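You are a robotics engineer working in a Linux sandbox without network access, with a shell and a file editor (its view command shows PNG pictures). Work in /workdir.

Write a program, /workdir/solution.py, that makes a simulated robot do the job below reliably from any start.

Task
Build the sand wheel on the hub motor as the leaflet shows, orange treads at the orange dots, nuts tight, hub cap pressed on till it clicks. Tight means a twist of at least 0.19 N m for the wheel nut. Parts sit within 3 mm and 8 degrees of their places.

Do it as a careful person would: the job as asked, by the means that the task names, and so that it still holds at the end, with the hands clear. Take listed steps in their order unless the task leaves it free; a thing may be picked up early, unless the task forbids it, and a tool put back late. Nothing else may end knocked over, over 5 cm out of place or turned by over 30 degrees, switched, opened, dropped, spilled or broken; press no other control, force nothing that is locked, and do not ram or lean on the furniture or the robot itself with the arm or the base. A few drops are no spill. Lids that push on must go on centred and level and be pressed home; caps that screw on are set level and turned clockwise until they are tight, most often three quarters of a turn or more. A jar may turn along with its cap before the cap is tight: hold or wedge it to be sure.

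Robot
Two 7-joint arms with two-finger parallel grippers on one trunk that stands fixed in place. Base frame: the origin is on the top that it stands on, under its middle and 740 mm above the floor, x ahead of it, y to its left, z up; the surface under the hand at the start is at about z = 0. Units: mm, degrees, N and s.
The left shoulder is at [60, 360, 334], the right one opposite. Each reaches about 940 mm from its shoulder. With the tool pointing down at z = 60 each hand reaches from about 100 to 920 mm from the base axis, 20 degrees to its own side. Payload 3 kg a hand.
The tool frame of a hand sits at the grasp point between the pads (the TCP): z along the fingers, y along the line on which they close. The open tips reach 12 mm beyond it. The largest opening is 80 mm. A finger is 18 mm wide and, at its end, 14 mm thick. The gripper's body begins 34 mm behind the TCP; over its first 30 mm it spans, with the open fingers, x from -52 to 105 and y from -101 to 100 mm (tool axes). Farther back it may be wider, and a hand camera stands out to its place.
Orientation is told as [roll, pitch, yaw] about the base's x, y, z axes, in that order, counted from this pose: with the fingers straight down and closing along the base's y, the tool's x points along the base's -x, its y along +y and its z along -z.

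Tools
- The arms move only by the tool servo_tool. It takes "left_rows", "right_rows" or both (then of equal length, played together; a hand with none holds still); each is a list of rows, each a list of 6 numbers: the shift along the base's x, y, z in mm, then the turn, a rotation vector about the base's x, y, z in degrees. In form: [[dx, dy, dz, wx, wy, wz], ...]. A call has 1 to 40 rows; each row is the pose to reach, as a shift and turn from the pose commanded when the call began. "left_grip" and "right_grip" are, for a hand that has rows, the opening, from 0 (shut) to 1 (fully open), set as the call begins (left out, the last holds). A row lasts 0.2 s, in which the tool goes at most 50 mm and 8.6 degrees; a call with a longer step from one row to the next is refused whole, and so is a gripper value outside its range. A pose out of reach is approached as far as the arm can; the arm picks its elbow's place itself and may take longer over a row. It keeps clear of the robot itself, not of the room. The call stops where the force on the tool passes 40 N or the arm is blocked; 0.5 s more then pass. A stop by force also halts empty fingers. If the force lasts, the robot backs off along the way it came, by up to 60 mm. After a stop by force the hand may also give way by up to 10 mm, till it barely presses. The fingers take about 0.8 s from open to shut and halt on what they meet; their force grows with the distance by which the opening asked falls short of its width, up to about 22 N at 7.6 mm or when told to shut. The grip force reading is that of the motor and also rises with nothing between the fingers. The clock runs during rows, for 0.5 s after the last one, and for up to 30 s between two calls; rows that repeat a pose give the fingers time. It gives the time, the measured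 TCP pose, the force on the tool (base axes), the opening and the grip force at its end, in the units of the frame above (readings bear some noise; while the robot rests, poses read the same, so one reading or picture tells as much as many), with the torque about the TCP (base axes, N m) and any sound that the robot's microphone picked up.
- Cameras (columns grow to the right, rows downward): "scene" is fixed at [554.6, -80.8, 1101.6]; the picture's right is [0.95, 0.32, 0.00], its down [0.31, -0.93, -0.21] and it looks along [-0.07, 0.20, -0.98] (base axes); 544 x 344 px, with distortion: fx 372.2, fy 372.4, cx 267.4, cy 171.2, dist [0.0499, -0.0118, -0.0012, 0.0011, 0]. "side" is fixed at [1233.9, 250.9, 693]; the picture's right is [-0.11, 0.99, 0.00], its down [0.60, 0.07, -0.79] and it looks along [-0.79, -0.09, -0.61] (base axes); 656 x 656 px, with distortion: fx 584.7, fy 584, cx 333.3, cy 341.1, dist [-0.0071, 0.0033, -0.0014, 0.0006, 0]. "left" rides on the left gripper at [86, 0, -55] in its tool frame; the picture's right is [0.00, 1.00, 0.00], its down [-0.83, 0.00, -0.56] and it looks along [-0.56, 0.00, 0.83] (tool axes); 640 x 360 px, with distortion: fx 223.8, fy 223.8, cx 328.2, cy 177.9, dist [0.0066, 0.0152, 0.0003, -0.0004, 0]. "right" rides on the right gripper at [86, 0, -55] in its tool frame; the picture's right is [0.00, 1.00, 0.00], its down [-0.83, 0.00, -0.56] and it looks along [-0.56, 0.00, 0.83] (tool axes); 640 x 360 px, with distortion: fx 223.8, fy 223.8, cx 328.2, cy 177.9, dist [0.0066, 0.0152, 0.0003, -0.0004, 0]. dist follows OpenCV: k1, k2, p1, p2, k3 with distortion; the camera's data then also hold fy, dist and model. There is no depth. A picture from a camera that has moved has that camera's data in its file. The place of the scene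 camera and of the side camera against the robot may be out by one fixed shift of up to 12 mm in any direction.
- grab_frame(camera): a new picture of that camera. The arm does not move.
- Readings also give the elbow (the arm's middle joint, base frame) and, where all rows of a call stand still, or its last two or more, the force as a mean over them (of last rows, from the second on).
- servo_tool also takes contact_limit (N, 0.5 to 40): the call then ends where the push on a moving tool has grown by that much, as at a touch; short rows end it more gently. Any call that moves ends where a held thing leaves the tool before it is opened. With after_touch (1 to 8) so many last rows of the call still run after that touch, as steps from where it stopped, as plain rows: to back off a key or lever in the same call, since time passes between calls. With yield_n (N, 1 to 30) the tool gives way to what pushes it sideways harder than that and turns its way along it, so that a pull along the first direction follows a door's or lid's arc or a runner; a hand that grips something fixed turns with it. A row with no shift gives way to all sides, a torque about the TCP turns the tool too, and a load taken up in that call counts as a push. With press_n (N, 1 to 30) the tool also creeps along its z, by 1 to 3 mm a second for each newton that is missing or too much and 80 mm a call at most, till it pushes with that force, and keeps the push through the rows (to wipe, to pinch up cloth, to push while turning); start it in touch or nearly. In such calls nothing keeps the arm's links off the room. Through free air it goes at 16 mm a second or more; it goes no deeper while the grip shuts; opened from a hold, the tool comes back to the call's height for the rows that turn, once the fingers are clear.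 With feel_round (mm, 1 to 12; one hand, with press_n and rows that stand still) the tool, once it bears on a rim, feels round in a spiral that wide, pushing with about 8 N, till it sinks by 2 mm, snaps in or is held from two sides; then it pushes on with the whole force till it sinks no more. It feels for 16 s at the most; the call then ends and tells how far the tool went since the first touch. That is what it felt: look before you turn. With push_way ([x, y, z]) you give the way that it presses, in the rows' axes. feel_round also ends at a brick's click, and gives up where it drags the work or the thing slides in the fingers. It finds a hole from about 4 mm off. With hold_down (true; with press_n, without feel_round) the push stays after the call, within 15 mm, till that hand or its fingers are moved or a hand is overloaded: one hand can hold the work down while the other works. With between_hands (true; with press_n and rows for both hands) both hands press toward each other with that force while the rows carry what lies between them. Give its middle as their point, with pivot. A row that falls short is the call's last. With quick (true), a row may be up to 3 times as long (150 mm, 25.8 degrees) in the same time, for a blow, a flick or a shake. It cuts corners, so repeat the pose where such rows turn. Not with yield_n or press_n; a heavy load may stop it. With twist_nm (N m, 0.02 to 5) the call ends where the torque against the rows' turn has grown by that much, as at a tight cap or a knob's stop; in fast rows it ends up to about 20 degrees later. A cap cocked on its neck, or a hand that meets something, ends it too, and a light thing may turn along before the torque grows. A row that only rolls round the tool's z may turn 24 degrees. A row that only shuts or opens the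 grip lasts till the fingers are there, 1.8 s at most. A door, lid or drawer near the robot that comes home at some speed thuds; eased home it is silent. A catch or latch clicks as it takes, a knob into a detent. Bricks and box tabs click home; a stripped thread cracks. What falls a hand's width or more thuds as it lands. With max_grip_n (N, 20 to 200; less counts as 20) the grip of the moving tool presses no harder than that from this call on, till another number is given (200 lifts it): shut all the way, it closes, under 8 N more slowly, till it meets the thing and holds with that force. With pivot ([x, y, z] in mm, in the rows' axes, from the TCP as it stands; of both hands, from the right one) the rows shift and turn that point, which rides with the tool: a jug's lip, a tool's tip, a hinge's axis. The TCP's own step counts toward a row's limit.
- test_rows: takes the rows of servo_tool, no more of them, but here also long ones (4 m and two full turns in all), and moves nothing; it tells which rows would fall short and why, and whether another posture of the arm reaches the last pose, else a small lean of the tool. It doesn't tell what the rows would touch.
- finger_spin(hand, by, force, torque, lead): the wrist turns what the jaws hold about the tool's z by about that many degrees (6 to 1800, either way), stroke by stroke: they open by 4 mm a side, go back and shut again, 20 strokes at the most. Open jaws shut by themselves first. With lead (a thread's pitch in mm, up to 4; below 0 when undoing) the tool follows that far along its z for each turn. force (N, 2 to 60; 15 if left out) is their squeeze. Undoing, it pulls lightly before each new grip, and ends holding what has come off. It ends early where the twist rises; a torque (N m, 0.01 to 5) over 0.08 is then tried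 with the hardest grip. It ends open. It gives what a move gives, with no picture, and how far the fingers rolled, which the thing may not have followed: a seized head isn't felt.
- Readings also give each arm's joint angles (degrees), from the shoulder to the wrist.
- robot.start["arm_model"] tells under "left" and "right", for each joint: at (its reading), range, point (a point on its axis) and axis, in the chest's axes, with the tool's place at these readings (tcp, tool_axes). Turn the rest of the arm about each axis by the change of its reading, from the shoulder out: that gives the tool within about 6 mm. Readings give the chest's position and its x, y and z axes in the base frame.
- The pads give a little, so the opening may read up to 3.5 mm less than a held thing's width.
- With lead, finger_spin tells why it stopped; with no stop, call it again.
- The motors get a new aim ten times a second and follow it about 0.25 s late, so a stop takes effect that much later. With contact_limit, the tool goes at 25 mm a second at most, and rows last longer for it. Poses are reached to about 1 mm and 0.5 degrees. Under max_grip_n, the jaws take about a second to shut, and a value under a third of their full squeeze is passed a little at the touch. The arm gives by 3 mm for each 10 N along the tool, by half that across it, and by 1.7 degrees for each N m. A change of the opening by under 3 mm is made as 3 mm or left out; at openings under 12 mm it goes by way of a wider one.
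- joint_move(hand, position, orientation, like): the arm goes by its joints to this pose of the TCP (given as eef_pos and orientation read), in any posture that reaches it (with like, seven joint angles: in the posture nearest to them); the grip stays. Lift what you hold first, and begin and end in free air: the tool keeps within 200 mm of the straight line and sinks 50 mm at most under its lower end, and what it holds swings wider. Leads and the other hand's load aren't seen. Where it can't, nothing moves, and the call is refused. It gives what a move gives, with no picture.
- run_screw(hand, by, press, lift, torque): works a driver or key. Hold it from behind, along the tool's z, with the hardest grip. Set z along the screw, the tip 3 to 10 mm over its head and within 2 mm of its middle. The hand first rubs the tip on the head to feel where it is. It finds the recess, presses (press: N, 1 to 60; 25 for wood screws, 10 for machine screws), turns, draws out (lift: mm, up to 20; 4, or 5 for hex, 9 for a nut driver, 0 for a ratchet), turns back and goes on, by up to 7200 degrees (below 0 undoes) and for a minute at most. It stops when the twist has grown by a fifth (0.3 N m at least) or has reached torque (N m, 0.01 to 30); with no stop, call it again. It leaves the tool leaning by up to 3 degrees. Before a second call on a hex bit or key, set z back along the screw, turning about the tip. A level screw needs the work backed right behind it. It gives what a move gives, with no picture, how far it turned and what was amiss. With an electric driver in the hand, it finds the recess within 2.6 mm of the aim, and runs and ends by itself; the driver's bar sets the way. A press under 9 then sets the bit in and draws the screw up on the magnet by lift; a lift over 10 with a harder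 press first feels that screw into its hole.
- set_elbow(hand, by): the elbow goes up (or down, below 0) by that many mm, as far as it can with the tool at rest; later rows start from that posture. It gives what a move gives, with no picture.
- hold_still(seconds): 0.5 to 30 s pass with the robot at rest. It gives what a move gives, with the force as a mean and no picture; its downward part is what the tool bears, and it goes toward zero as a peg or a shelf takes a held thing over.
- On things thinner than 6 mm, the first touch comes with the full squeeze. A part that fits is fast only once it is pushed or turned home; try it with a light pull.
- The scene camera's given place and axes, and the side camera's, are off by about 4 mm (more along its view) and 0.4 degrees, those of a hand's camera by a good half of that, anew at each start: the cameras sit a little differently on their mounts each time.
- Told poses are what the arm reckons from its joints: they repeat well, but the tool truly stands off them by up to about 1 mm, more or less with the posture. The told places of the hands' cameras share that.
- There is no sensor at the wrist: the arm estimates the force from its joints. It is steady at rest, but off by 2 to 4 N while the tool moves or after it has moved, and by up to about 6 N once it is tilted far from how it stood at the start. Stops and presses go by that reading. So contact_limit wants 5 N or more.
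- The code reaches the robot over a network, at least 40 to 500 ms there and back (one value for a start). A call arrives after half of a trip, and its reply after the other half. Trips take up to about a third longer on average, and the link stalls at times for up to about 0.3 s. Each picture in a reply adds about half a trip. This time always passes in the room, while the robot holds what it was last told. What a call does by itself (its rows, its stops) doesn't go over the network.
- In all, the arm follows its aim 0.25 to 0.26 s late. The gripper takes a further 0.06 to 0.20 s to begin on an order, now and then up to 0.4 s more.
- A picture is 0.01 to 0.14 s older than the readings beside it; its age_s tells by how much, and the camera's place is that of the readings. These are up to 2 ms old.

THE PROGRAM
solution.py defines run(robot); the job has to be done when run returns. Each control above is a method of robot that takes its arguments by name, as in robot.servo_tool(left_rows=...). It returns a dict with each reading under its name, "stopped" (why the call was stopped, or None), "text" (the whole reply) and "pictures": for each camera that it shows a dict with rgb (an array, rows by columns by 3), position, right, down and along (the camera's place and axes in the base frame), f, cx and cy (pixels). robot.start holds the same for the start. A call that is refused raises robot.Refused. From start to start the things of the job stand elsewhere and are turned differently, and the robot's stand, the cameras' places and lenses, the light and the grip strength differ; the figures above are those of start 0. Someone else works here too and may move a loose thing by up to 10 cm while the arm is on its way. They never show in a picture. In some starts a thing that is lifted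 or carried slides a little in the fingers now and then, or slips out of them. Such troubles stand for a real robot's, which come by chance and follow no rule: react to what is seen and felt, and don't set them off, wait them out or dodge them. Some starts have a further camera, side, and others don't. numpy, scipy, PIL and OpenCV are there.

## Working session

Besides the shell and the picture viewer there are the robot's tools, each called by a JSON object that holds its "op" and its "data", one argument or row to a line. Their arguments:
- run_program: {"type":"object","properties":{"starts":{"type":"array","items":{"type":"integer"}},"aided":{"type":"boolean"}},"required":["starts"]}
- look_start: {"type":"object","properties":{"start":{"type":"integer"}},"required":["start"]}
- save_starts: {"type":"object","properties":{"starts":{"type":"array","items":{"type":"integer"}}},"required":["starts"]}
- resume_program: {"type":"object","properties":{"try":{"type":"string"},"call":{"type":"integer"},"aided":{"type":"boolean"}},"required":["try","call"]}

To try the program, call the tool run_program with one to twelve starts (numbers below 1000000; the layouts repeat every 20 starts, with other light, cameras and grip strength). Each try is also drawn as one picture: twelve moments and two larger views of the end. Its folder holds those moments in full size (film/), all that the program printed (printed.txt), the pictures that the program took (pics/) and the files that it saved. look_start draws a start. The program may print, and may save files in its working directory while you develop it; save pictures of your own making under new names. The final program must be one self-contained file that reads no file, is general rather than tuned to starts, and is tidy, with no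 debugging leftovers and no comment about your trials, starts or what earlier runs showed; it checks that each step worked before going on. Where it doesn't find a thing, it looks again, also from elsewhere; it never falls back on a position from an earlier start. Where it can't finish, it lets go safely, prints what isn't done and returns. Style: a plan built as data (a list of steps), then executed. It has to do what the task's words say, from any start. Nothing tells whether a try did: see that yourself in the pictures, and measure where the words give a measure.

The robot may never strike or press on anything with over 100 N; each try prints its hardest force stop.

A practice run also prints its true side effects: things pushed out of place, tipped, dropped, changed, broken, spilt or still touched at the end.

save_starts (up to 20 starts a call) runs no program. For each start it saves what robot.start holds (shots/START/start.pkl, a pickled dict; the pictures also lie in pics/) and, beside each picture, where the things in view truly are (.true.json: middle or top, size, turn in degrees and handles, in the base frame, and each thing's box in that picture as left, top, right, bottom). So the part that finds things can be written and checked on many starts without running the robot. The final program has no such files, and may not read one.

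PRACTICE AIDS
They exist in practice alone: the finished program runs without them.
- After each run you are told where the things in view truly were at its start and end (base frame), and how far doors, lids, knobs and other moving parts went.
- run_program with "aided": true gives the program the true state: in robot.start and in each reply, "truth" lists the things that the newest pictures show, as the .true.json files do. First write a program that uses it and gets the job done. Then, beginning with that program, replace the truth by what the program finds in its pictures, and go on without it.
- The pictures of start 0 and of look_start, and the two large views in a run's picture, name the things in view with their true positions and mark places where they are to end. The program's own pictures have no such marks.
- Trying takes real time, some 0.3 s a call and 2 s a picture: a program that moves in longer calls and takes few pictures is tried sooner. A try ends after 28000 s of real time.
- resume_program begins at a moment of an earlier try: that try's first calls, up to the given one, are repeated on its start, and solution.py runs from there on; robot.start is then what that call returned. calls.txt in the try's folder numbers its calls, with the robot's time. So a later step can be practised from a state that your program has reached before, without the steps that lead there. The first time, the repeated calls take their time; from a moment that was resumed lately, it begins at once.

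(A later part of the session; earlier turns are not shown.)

```bash
cd /workdir && cat src/h_job.py src/z_run.py
```

```text
# ---------------------------------------------------------------- doing the job

HOMES = {"left": over((500, 540, 320), 0), "right": over((490, -470, 380), 10)}

# Where the hands look over the bench from: x and y from the motor's axis, yaw and pitch.
SURVEY = {"right": [(300, -60, 20, 0), (210, 80, 70, 0), (90, 100, 90, 10), (-50, 110, 90, 10),
                    (-180, 100, 110, 10), (-290, 60, 110, 0), (-250, -40, 60, 10)],
          "left": [(-150, 170, -150, 20), (-30, 160, -90, 15), (110, 160, -90, 15), (230, 170, -90, 15),
                   (340, 170, -90, 10), (300, 200, 0, -10)]}


class Job:
    def __init__(self, robot):
        self.hands = [Hand(robot, side, HOMES[side]) for side in ("left", "right")]
        self.bench = Bench()
        self.planner = Planner(self.bench, self.hands)
        self.done = set()
        self.lost = []      # where parts were last known that have gone missing

    # ------------------------------------------------------------ moving

    def travel(self, hand, goal, gap=None, then=()):
        """Go through free air, if there is a way; the other hand makes room unless they work together."""
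        other = self.planner.other(hand)
        if goal is not hand.home and not other.load:
            self.park(other)
        rows = self.planner.way(hand, goal, gap, then)
        if rows is None:
            self.planner.failed.append((hand, then[-1] if len(then) else goal))
            return False
        stop = hand.play(rows, gap)
        self.check_load(hand)
        if not stop and 2.5 < apart(hand.pose, goal)[0] < 30:
            stop = hand.move(goal)
        if stop or apart(hand.pose, goal)[0] > 8:
            self.planner.failed.append((hand, then[-1] if len(then) else goal))
            raise Trouble(f"the {hand.side} hand did not get to {goal[:3, 3].round()}: {stop}")
        return True

    def park(self, hand):
        if apart(hand.pose, hand.home)[0] > 20:
            if not self.travel(hand, hand.home):
                hand.move(shift(z=60) @ hand.aim, contact_limit=10)
                if not self.travel(hand, hand.home):
                    raise Trouble(f"the {hand.side} hand has no way back to its side")
            hand.straighten()

    def check_load(self, hand):
        if hand.load and hand.reply["stopped"]:
            hand.play([hand.aim] * 3)
        if hand.load and hand.gap < 4:
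            part, hand.load = hand.load, None
            self.lose(part)
            raise Trouble(f"the {part.kind.name} slipped out of the {hand.side} hand at {part.place.round()}")

    # ------------------------------------------------------------ looking

    def look(self, hand):
        view = hand.look()
        if self.bench.board is not None:
            view.tints = tints(view, moved(self.bench.board, BOARD.solids), BOARD_TOP)
        return view

    def look_round(self, place, count, hands=None, back=130.0, pitches=(0,)):
        """Views of a place from up to so many sides."""
        views, hands = [], hands or sorted(self.hands, key=lambda hand: np.linalg.norm(hand.pose[:3, 3] - place))
        sides = list(zip(np.arange(count) * 360 / count - 150, itertools.cycle(pitches)))
        for hand in hands:
            for yaw, pitch in list(sides):
                tools = np.array([over(place, yaw + a, pitch + b, back) for b in (0, 20) for a in (0, 30, -30)])
                able = np.isfinite(self.planner.costs(hand, tools, 80, self.bench.things(), (), 9.0))
                if any(self.travel(hand, tool, 80) for tool in tools[able][:2]):
                    views.append(self.look(hand))
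                    sides.remove((yaw, pitch))
        return views

    def lose(self, part):
        self.bench.parts.remove(part)
        self.done.discard(part.step)
        self.lost.append(part.place.copy())

    def find_motor(self):
        hand = self.hands[1]
        for x, y, yaw in ((470, -30, 90), (470, 20, 0), (330, 0, 60), (620, 0, 60)):
            if self.travel(hand, over((x, y, 300), yaw, 20), 80):
                pose, score = find_level(MOTOR, 55, FLANGE_HEIGHT, self.look(hand), range(0, 360, 15))[0]
                if score > PLAIN:
                    self.bench.parts = [Part(HUB, upright(pose), "fixed")]
                    return
        raise Trouble("the hub motor is not to be seen")

    def calibrate(self):
        """Learn how each hand's camera sits, from the motor seen from all sides."""
        motor, poses = self.bench.of(HUB)[0], []
        near = [heading(motor.pose[:3, 0]) + a for a in (-4, 0, 4)]
        for hand in self.hands:
            hand.mount.error, hand.mount.offset = np.eye(4), np.zeros(3)
            views = self.look_round(motor.place, 4, [hand], 155, (-10, 22))
            seen = [(view, *find_level(MOTOR, 55, FLANGE_HEIGHT, view, near)[0]) for view in views]
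            seen = [(view, pose) for view, pose, score in seen if score > SURE and apart(pose, motor.pose)[0] < 30]
            if len(seen) < 3:
                raise Trouble(f"the {hand.side} camera showed the motor in only {len(seen)} views")
            slopes = np.vstack([np.c_[np.eye(3), -view.told[:3, :3]] for view, _ in seen] + [np.r_[UP, 0, 0, 0]])
            places = np.concatenate([pose[:3, 3] for _, pose in seen] + [[FLANGE_HEIGHT]])
            place, error = np.split(np.linalg.lstsq(slopes, places, rcond=None)[0], 2)
            hand.mount.error = shift(*error)
            pose, score = fit(MOTOR, frame(place, UP, seen[0][1][:3, 1]), [view for view, _ in seen],
                              give=level(3, 2, 0.5, 0.15), mount=hand.mount)
            if score < PLAIN:
                raise Trouble(f"the {hand.side} camera's views of the motor do not agree")
            poses.append(upright(pose))
        motor.pose = stepped(poses[0], between(*poses) / 2)
        for hand, pose in zip(self.hands, poses):
            hand.mount.offset = motor.place - pose[:3, 3]
        self.bench.board = motor.pose @ shift(z=-FLANGE_HEIGHT) @ turn(z=-90)

    def survey(self, aside=0.0):
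        """Look over the whole bench for the parts."""
        views = []
        for hand in self.hands[::-1]:
            for x, y, yaw, pitch in SURVEY[hand.side]:
                tools = [self.bench.board @ over((x + aside, y, z), yaw + aside, pitch) for z in (180, 230)]
                if any(self.travel(hand, tool, 80) for tool in tools):
                    views.append(self.look(hand))
        self.bench.take_stock(views, np.array([0, -140, 1.5]), np.array([930, 340, 75]))

    def search(self, place):
        """Look for missing parts round a place."""
        low = np.array([place[0] - 150, place[1] - 150, 1.5])
        on_wheel = np.linalg.norm((place - self.bench.of(HUB)[0].place)[:2]) < 200
        views = self.look_round(np.r_[place[:2], 60 if on_wheel else 20], 5, back=170)
        if len(views) > 2:
            self.bench.take_stock(views, low, low + [300, 300, 180 if on_wheel else 80])

    def sight(self, hand, part, guesses, view=None):
        """Fit a part in the hand's camera, beginning at the guesses. Tells the pose and its score."""
        other = self.planner.other(hand)
        screens = np.concatenate([self.bench.screens(part), moved(other.pose, gripper(round(other.gap)).solids)])
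        doubt = 1.0 if part.kind.shape.round_part else PLAIN
        pose, score = identify(part.kind, guesses, [view or self.look(hand)], screens, doubt)
        return part.kind.shape.nearest(pose, part.pose), score

    def sight_load(self, hand):
        """See how the part really sits in the fingers. Gives the view."""
        part, view = hand.load, self.look(hand)
        pose, score = self.sight(hand, part, [part.pose], view)
        if score < PLAIN:
            slips = [hand.pose @ shift(x, 0, z) @ turn(y=a) @ inv(hand.grasp)
                     for x in (-6, 0, 6) for z in (-6, 0, 6, 12) for a in (-40, -20, 0, 20, 40)]
            pose, score = max((pose, score), self.sight(hand, part, slips, view), key=lambda guess: guess[1])
        if score > SURE - 0.1:
            part.pose, hand.grasp = pose, inv(pose) @ hand.pose
        return view

    # ------------------------------------------------------------ taking and giving

    def grip(self, take):
        """From the stand-off, close in on a part and shut the jaws on it."""
        hand, start = take.hand, take.hand.aim
        hand.move(take.tool @ shift(z=8 - STAND_OFF))
        hand.move(take.tool, 5, contact_limit=10)
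        short = apart(hand.pose, take.tool)[0]
        if short < 3.5:
            hand.set_gap(0)
            if abs(hand.gap - take.width) < 4.5:
                return
        felt = f"shut to {hand.gap} mm" if short < 3.5 else f"stopped {short:.0f} mm short"
        hand.set_gap(take.gap)
        hand.move(start)
        self.planner.failed.append((hand, take.tool))
        raise Trouble(f"the {hand.side} hand {felt} at the {take.part.kind.name}")

    def release(self, hand):
        hand.load = None
        hand.set_gap(hand.gap + LET_GO)
        hand.move(hand.aim @ shift(z=-STAND_OFF), 20)

    def pick(self, parts, seats=None):
        """Lift one of the parts. Gives the hand that holds it."""
        refused = len(self.planner.failed)
        for take in self.planner.picks(parts, seats):
            hand, part = take.hand, take.part
            if len(self.planner.failed) > refused + 25:
                break
            if len(self.planner.failed) > refused and self.planner.shunned(hand, take.tool):
                continue
            if not self.travel(hand, take.tool @ shift(z=-STAND_OFF), take.gap, [take.tool]):
                continue
            pose, score = self.sight(hand, part, [part.pose])
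            if score < SURE or part.kind.shape.differs(pose, part.pose) > 7:
                self.planner.failed.append((hand, take.tool))
                if score > PLAIN:
                    part.pose = pose
                else:
                    self.lose(part)
                raise Trouble(f"the {part.kind.name} at {part.place.round()} is not as it was seen before")
            part.pose = upright(pose, 1.5 if part.kind in RIMS else 4.0)
            self.grip(take)
            hand.load, hand.grasp = part, inv(part.pose) @ hand.pose
            hand.move(shift(z=20) @ hand.aim, 5)
            hand.move(shift(z=30) @ hand.aim, 15)
            self.check_load(hand)
            self.sight_load(hand)
            return hand
        return None

    def hand_over(self, giver, seats):
        """Pass the held part to the other hand, in a grasp that can seat it."""
        part, taker = giver.load, self.planner.other(giver)
        ends, tried = self.planner.seating_costs(taker, part, seats), 0
        for _, index in self.planner.partners(part, giver.grasp, giver.gap, ends)[:8]:
            take = Take(taker, part, index, part.kind.grasps.widths[index] + 14, 0.0)
            for place in self.planner.meeting_places(giver, part, giver.grasp, giver.gap, index)[:3]:
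                tried += 1
                if tried > 8 or not self.travel(giver, place @ giver.grasp):
                    continue
                self.sight_load(giver)
                if not self.travel(taker, take.tool @ shift(z=-STAND_OFF), take.gap, [take.tool]):
                    continue
                pose, score = self.sight(taker, part, [part.pose])
                if score > SURE:
                    giver.grasp, part.pose = inv(pose) @ giver.pose, pose
                if clearance(gripper(round(take.gap)), take.tool, [(gripper(round(giver.gap)), giver.pose)])[0] < 0.5:
                    raise Trouble(f"the {part.kind.name} has slid too far to be handed over")
                self.grip(take)
                taker.load, taker.grasp = part, inv(part.pose) @ taker.pose
                self.release(giver)
                self.park(giver)
                self.check_load(taker)
                self.sight_load(taker)
                return taker
        raise Trouble(f"the hands found no way to pass the {part.kind.name} on")

    def set_down(self, hand):
        """Set the held part down on a free spot."""
        part = hand.load
        for place in self.planner.resting_places(hand):
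            if self.travel(hand, shift(z=30) @ place @ hand.grasp, then=[place @ hand.grasp]):
                self.sight_load(hand)
                hand.move(shift(z=12) @ place @ hand.grasp, 10)
                hand.move(shift(z=-4) @ place @ hand.grasp, 2, contact_limit=6)
                self.check_load(hand)
                self.release(hand)
                part.pose, score = self.sight(hand, part, [place])
                if score < SURE:
                    self.lose(part)
                return
        raise Trouble(f"there is no free spot in reach for the {part.kind.name}")

    def move_aside(self, parts):
        hand = self.pick(parts)
        if hand is None:
            raise Trouble(f"no hand can take the {parts[0].kind.name} at {parts[0].place.round()}")
        self.set_down(hand)

    def make_room(self):
        """Move aside each part that the wheel would cover or shut in as it grows."""
        wheel = (WHOLE_WHEEL, self.bench.board)
        for part in self.bench.loose(*SMALL_PARTS):
            if np.linalg.norm((part.place - self.bench.board[:3, 3])[:2]) < 190:
                takes = self.planner.takes(part, self.bench.things(*self.bench.loose()) + [wheel])
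                lifted = [shift(z=rise) @ part.pose for rise in (0, 30, 60)]
                if len(takes) < 6 or clearance(part.kind.shape, lifted, [wheel]).min() < 0:
                    self.move_aside([part])

    # ------------------------------------------------------------ building

    def seat_of(self, step):
        return self.bench.of(step.base)[0].pose @ step.seat

    def mount(self, step):
        """Fetch a part of the step's kind and seat it."""
        kind = step.kind
        if not self.bench.loose(kind):
            self.survey(aside=25.0 * (-1) ** len(self.planner.failed))
        parts = self.bench.loose(kind)
        if not parts:
            raise Trouble(f"no loose {kind.name} is to be seen")
        seats = np.array([self.seat_of(step) @ turn(z=a) for a in range(0, 360, kind.symmetry)])
        way_in = [shift(z=rise) @ seats[0] for rise in (0, 30, 60)]
        for part in self.bench.loose():
            if clearance(kind.shape, way_in, [(part.kind.shape, part.pose)]).min() < 0:
                if part.kind is kind:
                    parts = [part]
                else:
                    self.move_aside([part])
        hand = self.pick(parts, seats)
        if hand is None:
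            others = [part for part in self.bench.loose(*SMALL_PARTS) if part not in parts]
            self.move_aside(sorted(others, key=lambda part: np.linalg.norm(part.place - parts[0].place))[:1] or parts)
            raise Trouble(f"the {kind.name} was shut in")
        if not np.isfinite(self.planner.seat_costs(hand, hand.load, hand.grasp, hand.gap, seats)).any():
            hand = self.hand_over(hand, seats)
        self.seat(hand, step, seats)

    def aim_at_seat(self, hand, step, seat):
        """Look at the held part and at what it goes on, in one picture. Gives the seat as seen."""
        view, base = self.sight_load(hand), self.bench.of(step.base)[0]
        pose, score = fit(base.kind.shape, base.pose, [view], (2, 1.5, 1, 1), level(1, 0.3, 0.7, 0.2), self.bench.screens(base))
        if not np.isfinite(self.planner.seat_costs(hand, hand.load, hand.grasp, hand.gap, seat[None])[0]):
            raise Trouble(f"the {step.kind.name} has slid too far in the fingers to be seated")
        return pose @ inv(base.pose) @ seat if score > SURE else seat

    def seat(self, hand, step, seats):
        """Lower the held part into its place, let go, and see that it sits there."""
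        part, kind = hand.load, step.kind
        above, near = shift(z=kind.entry + 30), shift(z=kind.entry + 9)
        if kind.shape is TREAD:
            above, near = shift(6, 0, 2 * TREAD_HALF + 18), shift(3) @ near
        costs = self.planner.seat_costs(hand, part, hand.grasp, hand.gap, seats)
        planned = next((seat for seat in seats[np.argsort(costs)[:min(3, np.isfinite(costs).sum())]]
                        if self.travel(hand, seat @ above @ hand.grasp, then=[seat @ hand.grasp])), None)
        if planned is None:
            raise Trouble(f"the {hand.side} hand finds no way to seat the {kind.name}")
        seat = self.aim_at_seat(hand, step, planned)
        hand.move(seat @ above @ hand.grasp)
        for attempt in range(4):
            hand.move(seat @ near @ hand.grasp, 5, contact_limit=8)
            self.check_load(hand)
            seat = self.aim_at_seat(hand, step, planned)
            hand.move(seat @ shift(z=kind.entry + 3) @ hand.grasp, 4, contact_limit=8)
            hand.move(seat @ shift(z=kind.deepest) @ hand.grasp, 2 + kind.entry / 40, contact_limit=8)
            if attempt % 2 and (inv(seat) @ part.pose)[2, 3] > kind.home:
                hand.play([hand.aim] * 2, press_n=10, feel_round=3, push_way=[0, 0, -1])
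            self.check_load(hand)
            height = (inv(seat) @ part.pose)[2, 3]
            if height < kind.home:
                break
            print(f"the {kind.name} stopped {height:.0f} mm over its seat")
            hand.move(shift(z=max(0, kind.entry + 6 - height)) @ hand.aim, 5)
        else:
            hand.move(seat @ above @ hand.grasp, 10)
            raise Trouble(f"the {kind.name} does not go in")
        self.release(hand)
        part.pose, part.step = seat @ shift(z=kind.rest), step
        self.confirm(hand, part)

    def sits(self, part):
        """Whether a part, as last seen, is where its step puts it."""
        off = inv(self.seat_of(part.step)) @ part.pose
        turned = 0 if part.kind.shape.round_part else wrap(heading(off[:3, 0]), part.kind.symmetry)
        return (np.hypot(*off[:2, 3]) < 2.8 and -3 < off[2, 3] < part.kind.rest + 3.5
                and abs(turned) < 7 and angle(off[:3, 2], UP) < (2.5 if part.kind in RIMS else 7))

    def confirm(self, hand, part):
        """See that a part is in its seat; if one view leaves doubt, look from all sides."""
        expected = part.pose
        part.pose, score = self.sight(hand, part, [expected])
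        if score < SURE or not self.sits(part):
            self.verify([part], self.look_round(expected[:3, 3], 3, back=110))

    def verify(self, parts, views):
        """Check seated parts against the views; those that are not in place are loose or lost again."""
        wrong = []
        for part in parts:
            part.pose, score = identify(part.kind, [part.pose], views, self.bench.screens(part))
            if score < SURE - 0.05:
                self.lose(part)
                wrong.append(part)
            elif not self.sits(part):
                self.done.discard(part.step)
                part.step = None
                wrong.append(part)
        if wrong:
            raise Trouble("not in place: " + ", ".join(f"{part.kind.name} at {part.place.round()}" for part in wrong))

    def check_treads(self):
        rim = self.bench.of(WHITE_RIM)[0]
        views = self.look_round(rim.place + 30 * UP, 4, back=130)
        self.verify(self.bench.of(ORANGE_TREAD, BLACK_TREAD), views)

    def above(self, place, gap, height):
        """Bring a hand, fingers down, to this height over a place on the wheel."""
        tools = np.array([over(place + height * UP, yaw) for yaw in range(0, 360, 30)])
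        options = [(cost + np.linalg.norm(hand.pose[:3, 3] - place) / 200 + abs(joint + 45) / 60, i, hand.side)
                   for hand in self.hands for i, (cost, joint) in enumerate(zip(
                       self.planner.costs(hand, tools, gap, self.bench.things()), hand.arm.solve(tools)[0][:, 6]))]
        for cost, i, side in sorted(options)[:8]:
            hand = self.hands[side == "right"]
            if np.isfinite(cost) and self.travel(hand, tools[i], gap):
                return hand
        raise Trouble(f"no hand gets over {place.round()}")

    def seated_by(self, step):
        return next(part for part in self.bench.parts if part.step is step)

    def screw_down(self, step):
        """Turn a nut down its stud until the wrist feels it tight."""
        nut, seat = self.seated_by(step), self.seat_of(step)[:3, 3]
        hand = self.above(seat, 38, 50)
        for _ in range(8):
            self.confirm(hand, nut)
            hand = self.above(seat, 38, 50) if np.linalg.norm((hand.pose[:3, 3] - seat)[:2]) > 3 else hand
            height = np.clip(nut.place[2] - seat[2] - 0.5, 0.5, 7)
            top = frame(seat + 50 * UP, -UP, hand.aim[:3, 1])
            hand.move(top, gap=38)
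            hand.move(shift(z=height + 15.5 - 50) @ top, 5, contact_limit=10)
            stop = hand.call("finger_spin", hand=hand.side, by=780, torque=0.3, lead=1.0)
            hand.move(shift(z=25) @ hand.aim, 10)
            hand.move(top)
            if stop and height < 4 and ("twist" in stop or "N m" in stop):
                return
        raise Trouble("the nut does not come tight")

    def press_home(self, step):
        """Press the cap down with the shut fingers until it clicks."""
        cap, seat = self.seated_by(step), self.seat_of(step)[:3, 3]
        hand = self.above(seat, 0, 45)
        top, touching = hand.aim, shift(z=-22) @ hand.aim
        for force in (18, 30, 30):
            hand.move(touching, 2, contact_limit=6)
            hand.play([hand.aim] * 8, press_n=force)
            hand.move(top, 10)
            hand.move(top)
            if force > 18 and any("snap" in either.heard or "click" in either.heard for either in self.hands):
                hand.move(shift(z=20) @ top, gap=60)
                self.confirm(hand, cap)
                return
        raise Trouble("the cap has not clicked")

    def clear_hands(self):
        for hand in self.hands:
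            self.park(hand)

    # ------------------------------------------------------------ mending

    def tidy_up(self):
        """After trouble: set down what a hand still holds, and look for what has gone missing."""
        for hand in self.hands:
            self.check_load(hand)
            if hand.load:
                self.park(self.planner.other(hand))
                self.set_down(hand)
        while self.lost:
            place = self.lost.pop()
            if self.bench.missing():
                self.search(place)

    def let_go(self):
        """Lower what a hand still holds until it rests, open the jaws and clear the hands."""
        for hand in self.hands:
            if hand.load:
                hand.move(shift(z=-hand.pose[2, 3]) @ hand.aim, 5, contact_limit=8)
                self.release(hand)
        self.clear_hands()


# ---------------------------------------------------------------- the plan

@dataclass(eq=False)
class Step:
    """One thing to do: an action of the job, and for a part its kind and its seat on a base part."""
    words: str
    action: object
    kind: Kind = None
    base: Kind = None
    seat: np.ndarray = None


def mounting(words, kind, base, seat):
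    return Step(words, Job.mount, kind, base, seat)


def on(earlier, words, action):
    """A step that works on the part which an earlier step has seated."""
    return Step(words, lambda job, _: action(job, earlier))


def plain(words, action):
    return Step(words, lambda job, _: action(job))


def slot(number):
    return turn(z=40 * number) @ shift(SLOT_RADIUS, 0, TREAD_HALF)


NUTS = [mounting(f"set nut {i + 1} on its stud", WHEEL_NUT, BLUE_RIM, shift(*polar(STUD_RADIUS, a, 11.5)))
        for i, a in enumerate(STUDS)]
CAPPING = mounting("set the hub cap on", HUB_CAP, BLUE_RIM, shift(z=18.7))

PLAN = [
    plain("find the hub motor", Job.find_motor),
    plain("calibrate the hand cameras", Job.calibrate),
    plain("look for the parts", Job.survey),
    plain("make room round the motor", Job.make_room),
    mounting("put the slotted rim on the studs", WHITE_RIM, HUB, shift(z=8)),
    *[mounting(f"put an orange tread in slot {n + 1}", ORANGE_TREAD, WHITE_RIM, slot(n)) for n in (0, 3, 6)],
    *[mounting(f"put a black tread in slot {n + 1}", BLACK_TREAD, WHITE_RIM, slot(n)) for n in (1, 2, 4, 5, 7, 8)],
    plain("check the treads", Job.check_treads),
    mounting("put the outer rim on", BLUE_RIM, HUB, shift(z=63.7)),
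    *[step for i, nut in enumerate(NUTS) for step in (nut, on(nut, f"screw nut {i + 1} down", Job.screw_down))],
    *[on(nut, f"tighten nut {i + 1} once more", Job.screw_down) for i, nut in enumerate(NUTS)],
    CAPPING,
    on(CAPPING, "press the hub cap home", Job.press_home),
    plain("clear the hands", Job.clear_hands),
]
TRIES = 10      # for each step


def run(robot):
    job, tries = Job(robot), dict.fromkeys(PLAN, 0)
    while len(job.done) < len(PLAN):
        step = next(step for step in PLAN if step not in job.done)
        if tries[step] == TRIES:
            break
        tries[step] += 1
        print(step.words)
        try:
            job.tidy_up()
            step.action(job, step)
            job.done.add(step)
        except Trouble as trouble:
            print("  trouble:", trouble)
    else:
        print("The wheel is built.")
        return
    try:
        job.let_go()
    except Trouble as trouble:
        print("  trouble:", trouble)
    print("Not done:", "; ".join(step.words for step in PLAN if step not in job.done))
```

```bash
cd /workdir && cat src/e_arm.py src/f_bench.py
```

```text
# ---------------------------------------------------------------- arms

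class Trouble(Exception):
    """A step did not work; the text says what was seen or felt."""


class Kinematics:
    """One arm's joints, worked out for many poses at once, with the elbow kept up."""

    def __init__(self, start, side):
        model = start["arm_model"][side]
        chest = shift(*start["chest position"])
        chest[:3, :3] = np.transpose(start["chest axes"])
        tool = shift(*model["tcp"])
        tool[:3, :3] = np.transpose(model["tool_axes"])
        self.tool = frame(apply(chest, tool[:3, 3]), (chest @ tool)[:3, 2], (chest @ tool)[:3, 1])
        self.points = apply(chest, model["point"])
        self.axes = unit(np.array(model["axis"]) @ chest[:3, :3].T)
        self.at = np.array(model["at"], float)
        self.low, self.high = np.array(model["range"], float).T
        self.shoulder = self.points[0]

    def forward(self, joints):
        """Tool poses, and each joint's point and axis."""
        joints = np.atleast_2d(joints)
        n = len(joints)
        spin, offset = np.tile(np.eye(3), (n, 1, 1)), np.zeros((n, 3))
        points, axes = np.zeros((n, 7, 3)), np.zeros((n, 7, 3))
        for j in range(7):
            axes[:, j] = spin @ self.axes[j]
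            points[:, j] = spin @ self.points[j] + offset
            spin = spin @ Rotation.from_rotvec(
                np.outer(joints[:, j] - self.at[j], self.axes[j]), degrees=True).as_matrix()
            offset = points[:, j] - spin @ self.points[j]
        poses = np.tile(np.eye(4), (n, 1, 1))
        poses[:, :3, :3] = spin @ self.tool[:3, :3]
        poses[:, :3, 3] = spin @ self.tool[:3, 3] + offset
        return poses, points, axes

    def solve(self, poses):
        """Joint angles for tool poses, and the degrees left to the nearest joint's end."""
        poses = np.asarray(poses).reshape(-1, 4, 4)
        joints = np.tile(self.at, (len(poses), 1))
        joints[:, [2, 4]] = 0
        wrist = poses[:, :3, 3] - 200 * poses[:, :3, 2] - self.shoulder
        bearing = np.degrees(np.arctan2(wrist[:, 1], wrist[:, 0]))
        first = heading(self.tool[:3, 3] - self.shoulder)
        joints[:, 0] += wrap(bearing - first) * np.sign(self.axes[0, 2])
        now, _, axes = self.forward(joints)
        quat = Rotation.from_matrix(now[:, :3, :3].transpose(0, 2, 1) @ poses[:, :3, :3]).as_quat()
        sense = np.sign(np.sum(axes[:, 6] * now[:, :3, 2], 1))
        joints[:, 6] += sense * 2 * np.degrees(np.arctan2(quat[:, 2], quat[:, 3]))
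        free = [0, 1, 3, 4, 5, 6]
        for _ in range(25):
            now, points, axes = self.forward(joints)
            spin = Rotation.from_matrix(poses[:, :3, :3] @ now[:, :3, :3].transpose(0, 2, 1))
            error = np.c_[(poses[:, :3, 3] - now[:, :3, 3]) / 300, spin.as_rotvec()]
            lever = np.cross(axes, now[:, None, :3, 3] - points) / 300
            slope = np.concatenate([lever, axes], 2)[:, free]
            step = np.linalg.solve(slope @ slope.transpose(0, 2, 1) + 1e-3 * np.eye(6),
                                   slope @ error[..., None])[..., 0]
            step *= np.minimum(1, 0.35 / (np.abs(step).max(1, keepdims=True) + 1e-9))
            joints[:, free] += np.degrees(step)
        middle = (self.low + self.high) / 2
        joints = middle + wrap(joints - middle)
        margin = np.minimum(joints - self.low, self.high - joints).min(1)
        return joints, np.where(np.abs(error).max(1) < 0.004, margin, -180.0)


def line(start, goal, pace=45.0):
    """Rows along a straight way, of at most pace mm each."""
    far, turned = apart(start, goal)
    n = int(max(1, np.ceil(far / pace), np.ceil(turned / 8)))
    return [stepped(start, between(start, goal) * (i + 1) / n) for i in range(n)]


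class Hand:
    """One arm with its gripper and camera, and the part that it holds."""

    def __init__(self, robot, side, home):
        self.robot, self.side, self.home = robot, side, home
        self.arm, self.mount = Kinematics(robot.start, side), Mount()
        self.load, self.grasp, self.heard = None, None, ""
        self.read(robot.start)
        self.aim = self.pose

    def read(self, reply):
        side = self.side
        self.pose = shift(*(reply[side + "_eef_pos"] + self.mount.offset))
        told = Rotation.from_euler("xyz", reply[side + "_orientation"], degrees=True)
        self.pose[:3, :3] = told.as_matrix() @ FINGERS_DOWN[:3, :3]
        self.reply, self.gap = reply, reply[side + "_finger_gap"]
        self.heard += str(reply.get("heard", ""))
        if self.load:
            self.load.pose = self.pose @ inv(self.grasp)

    def call(self, tool, **arguments):
        """Use one of the robot's tools. Tells why it was stopped, if it was."""
        try:
            self.read(getattr(self.robot, tool)(**arguments))
        except self.robot.Refused as refusal:
            raise Trouble(f"{tool} was refused: {refusal}")
        self.aim = self.pose
        return self.reply["stopped"]

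    def rows(self, poses):
        """The poses as rows from the present aim; their turn goes on evenly past half a circle."""
        rows = [np.zeros(6)]
        for pose in poses:
            short = between(self.aim, pose)
            long = short - np.r_[0, 0, 0, 360 * unit(short[3:])]
            rows.append(min(short, long, key=lambda row: np.linalg.norm(row - rows[-1])))
        return {self.side + "_rows": [row.tolist() for row in rows[1:]]}

    def play(self, poses, gap=None, **options):
        """Run through these poses, one a row. Tells why it was stopped, if it was."""
        if gap is not None:
            options[self.side + "_grip"] = float(np.clip(gap / 80, 0, 1))
        for first in range(0, len(poses), 40):
            some = poses[first:first + 40]
            stop = self.call("servo_tool", **self.rows(some), **options)
            if stop:
                return stop
            far, turned = apart(self.pose, some[-1])
            if far < 2 and turned < 1.5:
                self.aim = some[-1]
        return None

    def move(self, goal, pace=45.0, **options):
        """Go straight to a pose."""
        return self.play(line(self.aim, goal, pace) + [goal], **options)

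    def set_gap(self, gap):
        self.play([self.aim] * 5, gap)

    def sweep(self, start, goal):
        """Rows along the way that the joints allow, kept from sagging between the two poses."""
        far, turned = apart(start, goal)
        if turned < 20 and np.linalg.norm((goal - start)[:2, 3]) < 150:
            return line(start, goal) if far + turned > 0.1 else []
        joints, margin = self.arm.solve([start, goal])
        if margin.min() < -90:
            return line(start, goal)
        parts = np.linspace(0, 1, 241)
        way = self.arm.forward(joints[0] + np.outer(parts, joints[1] - joints[0]))[0]
        way[:, 2, 3] = np.maximum(way[:, 2, 3], start[2, 3] + parts * (goal[2, 3] - start[2, 3]))
        way[0], way[-1] = start, goal
        rows = [start]
        for before, pose in zip(way, way[1:]):
            far, turned = apart(rows[-1], pose)
            if far > 45 or turned > 8.2:
                rows.append(before)
        return rows[1:] + [goal]

    def reaches(self, poses):
        """Ask the robot whether the arm can run through these poses."""
        some = np.unique(np.linspace(0, len(poses) - 1, 40).round().astype(int))
        try:
            return "every row is in reach" in self.robot.test_rows(**self.rows([poses[i] for i in some]))["text"]
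        except self.robot.Refused:
            return False

    def straighten(self):
        """Bring the arm back to its plain posture, with the tool where it is, if it has strayed far."""
        plain, margin = self.arm.solve(self.pose)
        if margin[0] > 0 and np.abs(plain[0] - self.reply[self.side + "_joint angles"]).max() > 70:
            self.call("joint_move", hand=self.side, position=list(self.reply[self.side + "_eef_pos"]),
                      orientation=list(self.reply[self.side + "_orientation"]), like=plain[0].tolist())

    def look(self):
        picture = self.robot.grab_frame(camera=self.side)["pictures"][self.side]
        return View(picture, self.mount, self.pose, self.gap)


# ---------------------------------------------------------------- the kit and the bench

STAND_OFF = 55.0    # from how far back the fingers come to a part, and how far they leave it


class Grasps:
    """Tool poses in a part's frame, with the width gripped, a cost, and whether they can seat it.

    A family is a spot between the pads' middles, the line on which they close, the width there, a
    cost, and how far the fingers may lean when the part is seated (below 0: it can't be)."""

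    def __init__(self, shape, families, tilts=range(0, 360, 15), depths=(0, 4)):
        rows = []
        for (spot, closing, width, cost, most), tilt, depth in itertools.product(families, tilts, depths):
            along = -UP if abs(closing[2]) < 0.5 else polar(1, 0)
            pose = frame(spot, along, closing) @ turn(y=tilt) @ shift(z=-3 - depth)
            rows.append((pose, width, cost + depth / 3, lean(pose) < most + 1))
        poses, widths, costs, seating = (np.array(column) for column in zip(*rows))
        free = np.zeros(len(rows), bool)
        for width in set(widths):
            some = widths == width
            free[some] = clearance(gripper(round(width + 4)), poses[some], [(shape, np.eye(4))], 1.0) > 0
        self.poses, self.widths, self.costs, self.seating = poses[free], widths[free], costs[free], seating[free]


def tread_grasps():
    families = []
    for sign in (1, -1):
        for z, cost, most in ((14, 0, 30), (0, 1, -1), (-14, 0.5, -1)):
            families.append(((4.6, 0, z), sign * polar(1, 90), 52.2, cost + 0.5, most))
        for a, z, cost, most in ((0, 14, 0, 30), (0, -14, 0, -1), (9.5, 0, 1, -1), (8, -9, 1, -1),
                                 (8, 9, 1, -1), (-9, -17, 1.5, -1), (-9, 17, 1.5, -1)):
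            families.append((polar(76.1, a, z) - [SLOT_RADIUS, 0, 0], sign * polar(1, a), 25.8, cost, most))
        families.append(((0, 0, -TAB_LENGTH / 2), sign * UP, 2 * TREAD_HALF + TAB_LENGTH, 3, -1))
    return Grasps(TREAD, families)


def round_grasps(shape, spots, every=20, **options):
    """Grasps across a part's axis; a spot is a height, and the rest of a family."""
    return Grasps(shape, [((0, 0, z), polar(1, a), *rest) for z, *rest in spots
                          for a in range(every // 2, 360, every)], **options)


@dataclass(eq=False)
class Kind:
    name: str
    count: int
    shape: Shape
    tints: tuple
    grasps: Grasps = None
    symmetry: int = 360     # turned by so many degrees, it sits in the wheel as well
    entry: float = 0.0      # the height over its seat at which it begins to engage,
    home: float = 0.0       # below which it may be let go,
    deepest: float = 0.0    # down to which it is pushed,
    rest: float = 0.0       # and at which it then rests


TREAD_GRASPS = tread_grasps()
HUB = Kind("hub motor", 1, MOTOR, ())
WHITE_RIM = Kind("slotted rim", 1, SLOTTED_RIM, (),
                 round_grasps(SLOTTED_RIM, [(19, 39.5, 0, 0)], 20, tilts=[0], depths=[0]), 120, 74.5, 16, 4, 0)
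BLUE_RIM = Kind("outer rim", 1, OUTER_RIM, (BLUE,),
                round_grasps(OUTER_RIM, [(11, 32.5, 0, 0)], 30, tilts=[0], depths=[0]), 120, 22, 5, -3, 0)
ORANGE_TREAD = Kind("orange tread", 3, TREAD, (ORANGE,), TREAD_GRASPS, 360, TAB_LENGTH, 4.2, -2, 0)
BLACK_TREAD = Kind("black tread", 6, TREAD, (BLACK,), TREAD_GRASPS, 360, TAB_LENGTH, 4.2, -2, 0)
WHEEL_NUT = Kind("wheel nut", 3, NUT, (BLACK, BRASS), round_grasps(
    NUT, [(11, 25, 0, 15), (5.3, 25, 0.5, -1), (-11, 14.8, 0.5, -1), (-14, 14.8, 1, -1)], depths=[0]),
    30, 10, 9, 3, 6.5)
HUB_CAP = Kind("hub cap", 1, CAP, (RED,), round_grasps(
    CAP, [(8, 32, 0, 45), (1.5, 32, 0.5, -1), (-4.5, 32, 0.5, -1), (-8.5, 32, 1, -1)], depths=[0]),
    5, 6.5, 4.5, -1, 1.0)
RIMS, SMALL_PARTS = (WHITE_RIM, BLUE_RIM), (ORANGE_TREAD, HUB_CAP, BLACK_TREAD, WHEEL_NUT)


@dataclass(eq=False)
class Part:
    kind: Kind
    pose: np.ndarray
    step: object = None     # the step that has seated it; None while it is loose

    @property
    def place(self):
        return self.pose[:3, 3]


# In the base frame: the table, the robot's own feet, and the side of the table where the leaflet stands.
TABLE = Body([box(-400, 1500, -900, 900, -200, 0)], np.zeros((1, 3)))
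FEET = blocks_body(drum(57, 0, 30, 3, 0), drum(47, 0, 125, 3, 0), drum(26, 0, 900, 3, 0),
                   *(block for y in (360, -360) for block in (
                       drum(80, 0, 140, 60, y), drum(66, 0, 400, 60, y), box(-95, 30, y - 92, y + 92, 0, 60))), pitch=25)
LEAFLET = blocks_body(np.array([(x, y, z) for x, front in ((110, -150), (250, -138), (650, -138), (770, -165))
                                for y, z in ((front, 0), (front - 155, 272), (-430, 0), (-430, 272))], float), pitch=40)

# From the board's foot under the motor's axis: the board and the holders on it.
FLANGE_HEIGHT, BOARD_TOP = 57.0, 11.0
BOARD = Body([box(-356, 356, -138, 180, -5, BOARD_TOP)], box(-356, 356, -138, 180, 0, BOARD_TOP))
RAILS = [(side * x, y) for x in (154, 237, 320) for side, y in ((-1, 76), (1, 76), (1, 142))]
PEGS, CAP_SEAT, HOLDER_TOP = [(x, 142) for x in (-255, -195, -135)], (-320, 144), 20.0
HOLDERS = [(blocks_body(box(-w, w, -d, d, BOARD_TOP, HOLDER_TOP), pitch=6), shift(*place))
           for w, d, places in ((20, 13, RAILS), (2, 2, PEGS), (21, 21, [CAP_SEAT])) for place in places]
WHOLE_WHEEL = blocks_body(drum(93, FLANGE_HEIGHT, 146), pitch=6)


class Bench:
    """Where the parts are."""

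    def __init__(self):
        self.parts, self.board = [], None

    def of(self, *kinds):
        return [part for part in self.parts if part.kind in kinds]

    def loose(self, *kinds):
        return [part for part in self.of(*(kinds or RIMS + SMALL_PARTS)) if part.step is None]

    def missing(self, kinds=RIMS + SMALL_PARTS):
        counts = {kind: kind.count - len(self.of(kind)) for kind in kinds}
        return {kind: count for kind, count in counts.items() if count > 0}

    def bodies(self, *without):
        return [(part.kind.shape, part.pose) for part in self.parts if part not in without]

    def things(self, *without):
        """All that a hand could touch, but these parts."""
        things = [(body, np.eye(4)) for body in (TABLE, FEET, LEAFLET)] + self.bodies(*without)
        if self.board is not None:
            things += [(BOARD, self.board)] + [(body, self.board @ place) for body, place in HOLDERS]
        return things

    def screens(self, *without):
        """The solids that may hide a part from a camera."""
        return np.concatenate([FEET.solids] + [moved(pose, body.solids) for body, pose in self.bodies(*without)])

    def floor(self, place):
        """The height of the table, the board or the wheel under a place."""
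        solids = np.concatenate([moved(self.board, BOARD.solids)] + [
            moved(part.pose, part.kind.shape.solids) for part in self.of(HUB, *RIMS)])
        heights = np.arange(np.floor(place[2]), 0, -1.0)
        below = heights[outside(solids, np.c_[np.tile(place[:2], (len(heights), 1)), heights]) < 0.6]
        return below[0] if len(below) else 0.0

    def free_spots(self, part):
        """Level spots with room round them for a part and a hand, the roomiest first."""
        spots = np.array([(x, y, 0.0) for x in range(-240, 301, 30) for y in (*range(-90, 141, 30), 235, 255)])
        spots = apply(self.board, spots[np.linalg.norm(spots, axis=1) > 150 + part.kind.shape.radius])
        spots[:, 2] = [self.floor(spot + 12 * UP) for spot in spots]
        holders = np.concatenate([moved(self.board @ place, body.solids) for body, place in HOLDERS])
        room = np.minimum(outside(self.screens(part), spots + 8 * UP), outside(holders, spots + 5 * UP) + 15)
        order = np.argsort(-np.minimum(room, 100) + 0.05 * np.linalg.norm(spots - part.place, axis=1))
        return spots[order[room[order] > part.kind.shape.radius + 20]]

    def free_rails(self, part):
        """The poses in which a tread would stand in a pair of rails, clear of the other parts."""
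        poses = np.array([self.board @ shift(x, y, HOLDER_TOP + TREAD_HALF) @ turn(z=a)
                          for x, y in RAILS for a in (90, -90)])
        return poses[clearance(TREAD, poses, self.bodies(part), 20.0) > 15]

    def take_stock(self, views, low, high):
        """Check the loose parts in a box of space against the views, and look there for the missing ones."""
        for part in self.loose():
            if (low < part.place).all() and (part.place < high).all() and len(nearest_views(views, part.place)) > 2:
                part.pose, score = identify(part.kind, [part.pose], views, self.screens(part), PLAIN)
                if score < SURE:
                    self.parts.remove(part)
        for kind in self.missing(RIMS):
            self.find_rim(kind, views)
        screens, board = self.screens(), moved(self.board, BOARD.solids)
        found = find_parts(self.missing(SMALL_PARTS), views, low, high,
                           lambda cells: (outside(screens, cells) < 4) | (outside(board, cells) < 0),
                           screens, self.floor)
        self.parts += [Part(kind, upright(pose)) for kind, pose in found]

    def find_rim(self, kind, views):
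        found = []
        for view in views:
            guesses = [pose for pose, _ in find_level(kind.shape, 82, BOARD_TOP + 9, view)
                       if outside(self.screens(), pose[:3, 3]) > 20]
            found += [identify(kind, [pose], views, self.screens()) for pose in guesses[:2]]
            if found and max(score for _, score in found) > PLAIN:
                break
        pose, score = max(found, key=lambda guess: guess[1], default=(None, 0))
        if score > SURE:
            self.parts.append(Part(kind, upright(pose, 1.5)))


def upright(pose, within=4.0):
    """The pose with its z axis made plumb, if it nearly is."""
    for up in (UP, -UP):
        if angle(pose[:3, 2], up) < within:
            return frame(pose[:3, 3], up, pose[:3, 1])
    return pose
```

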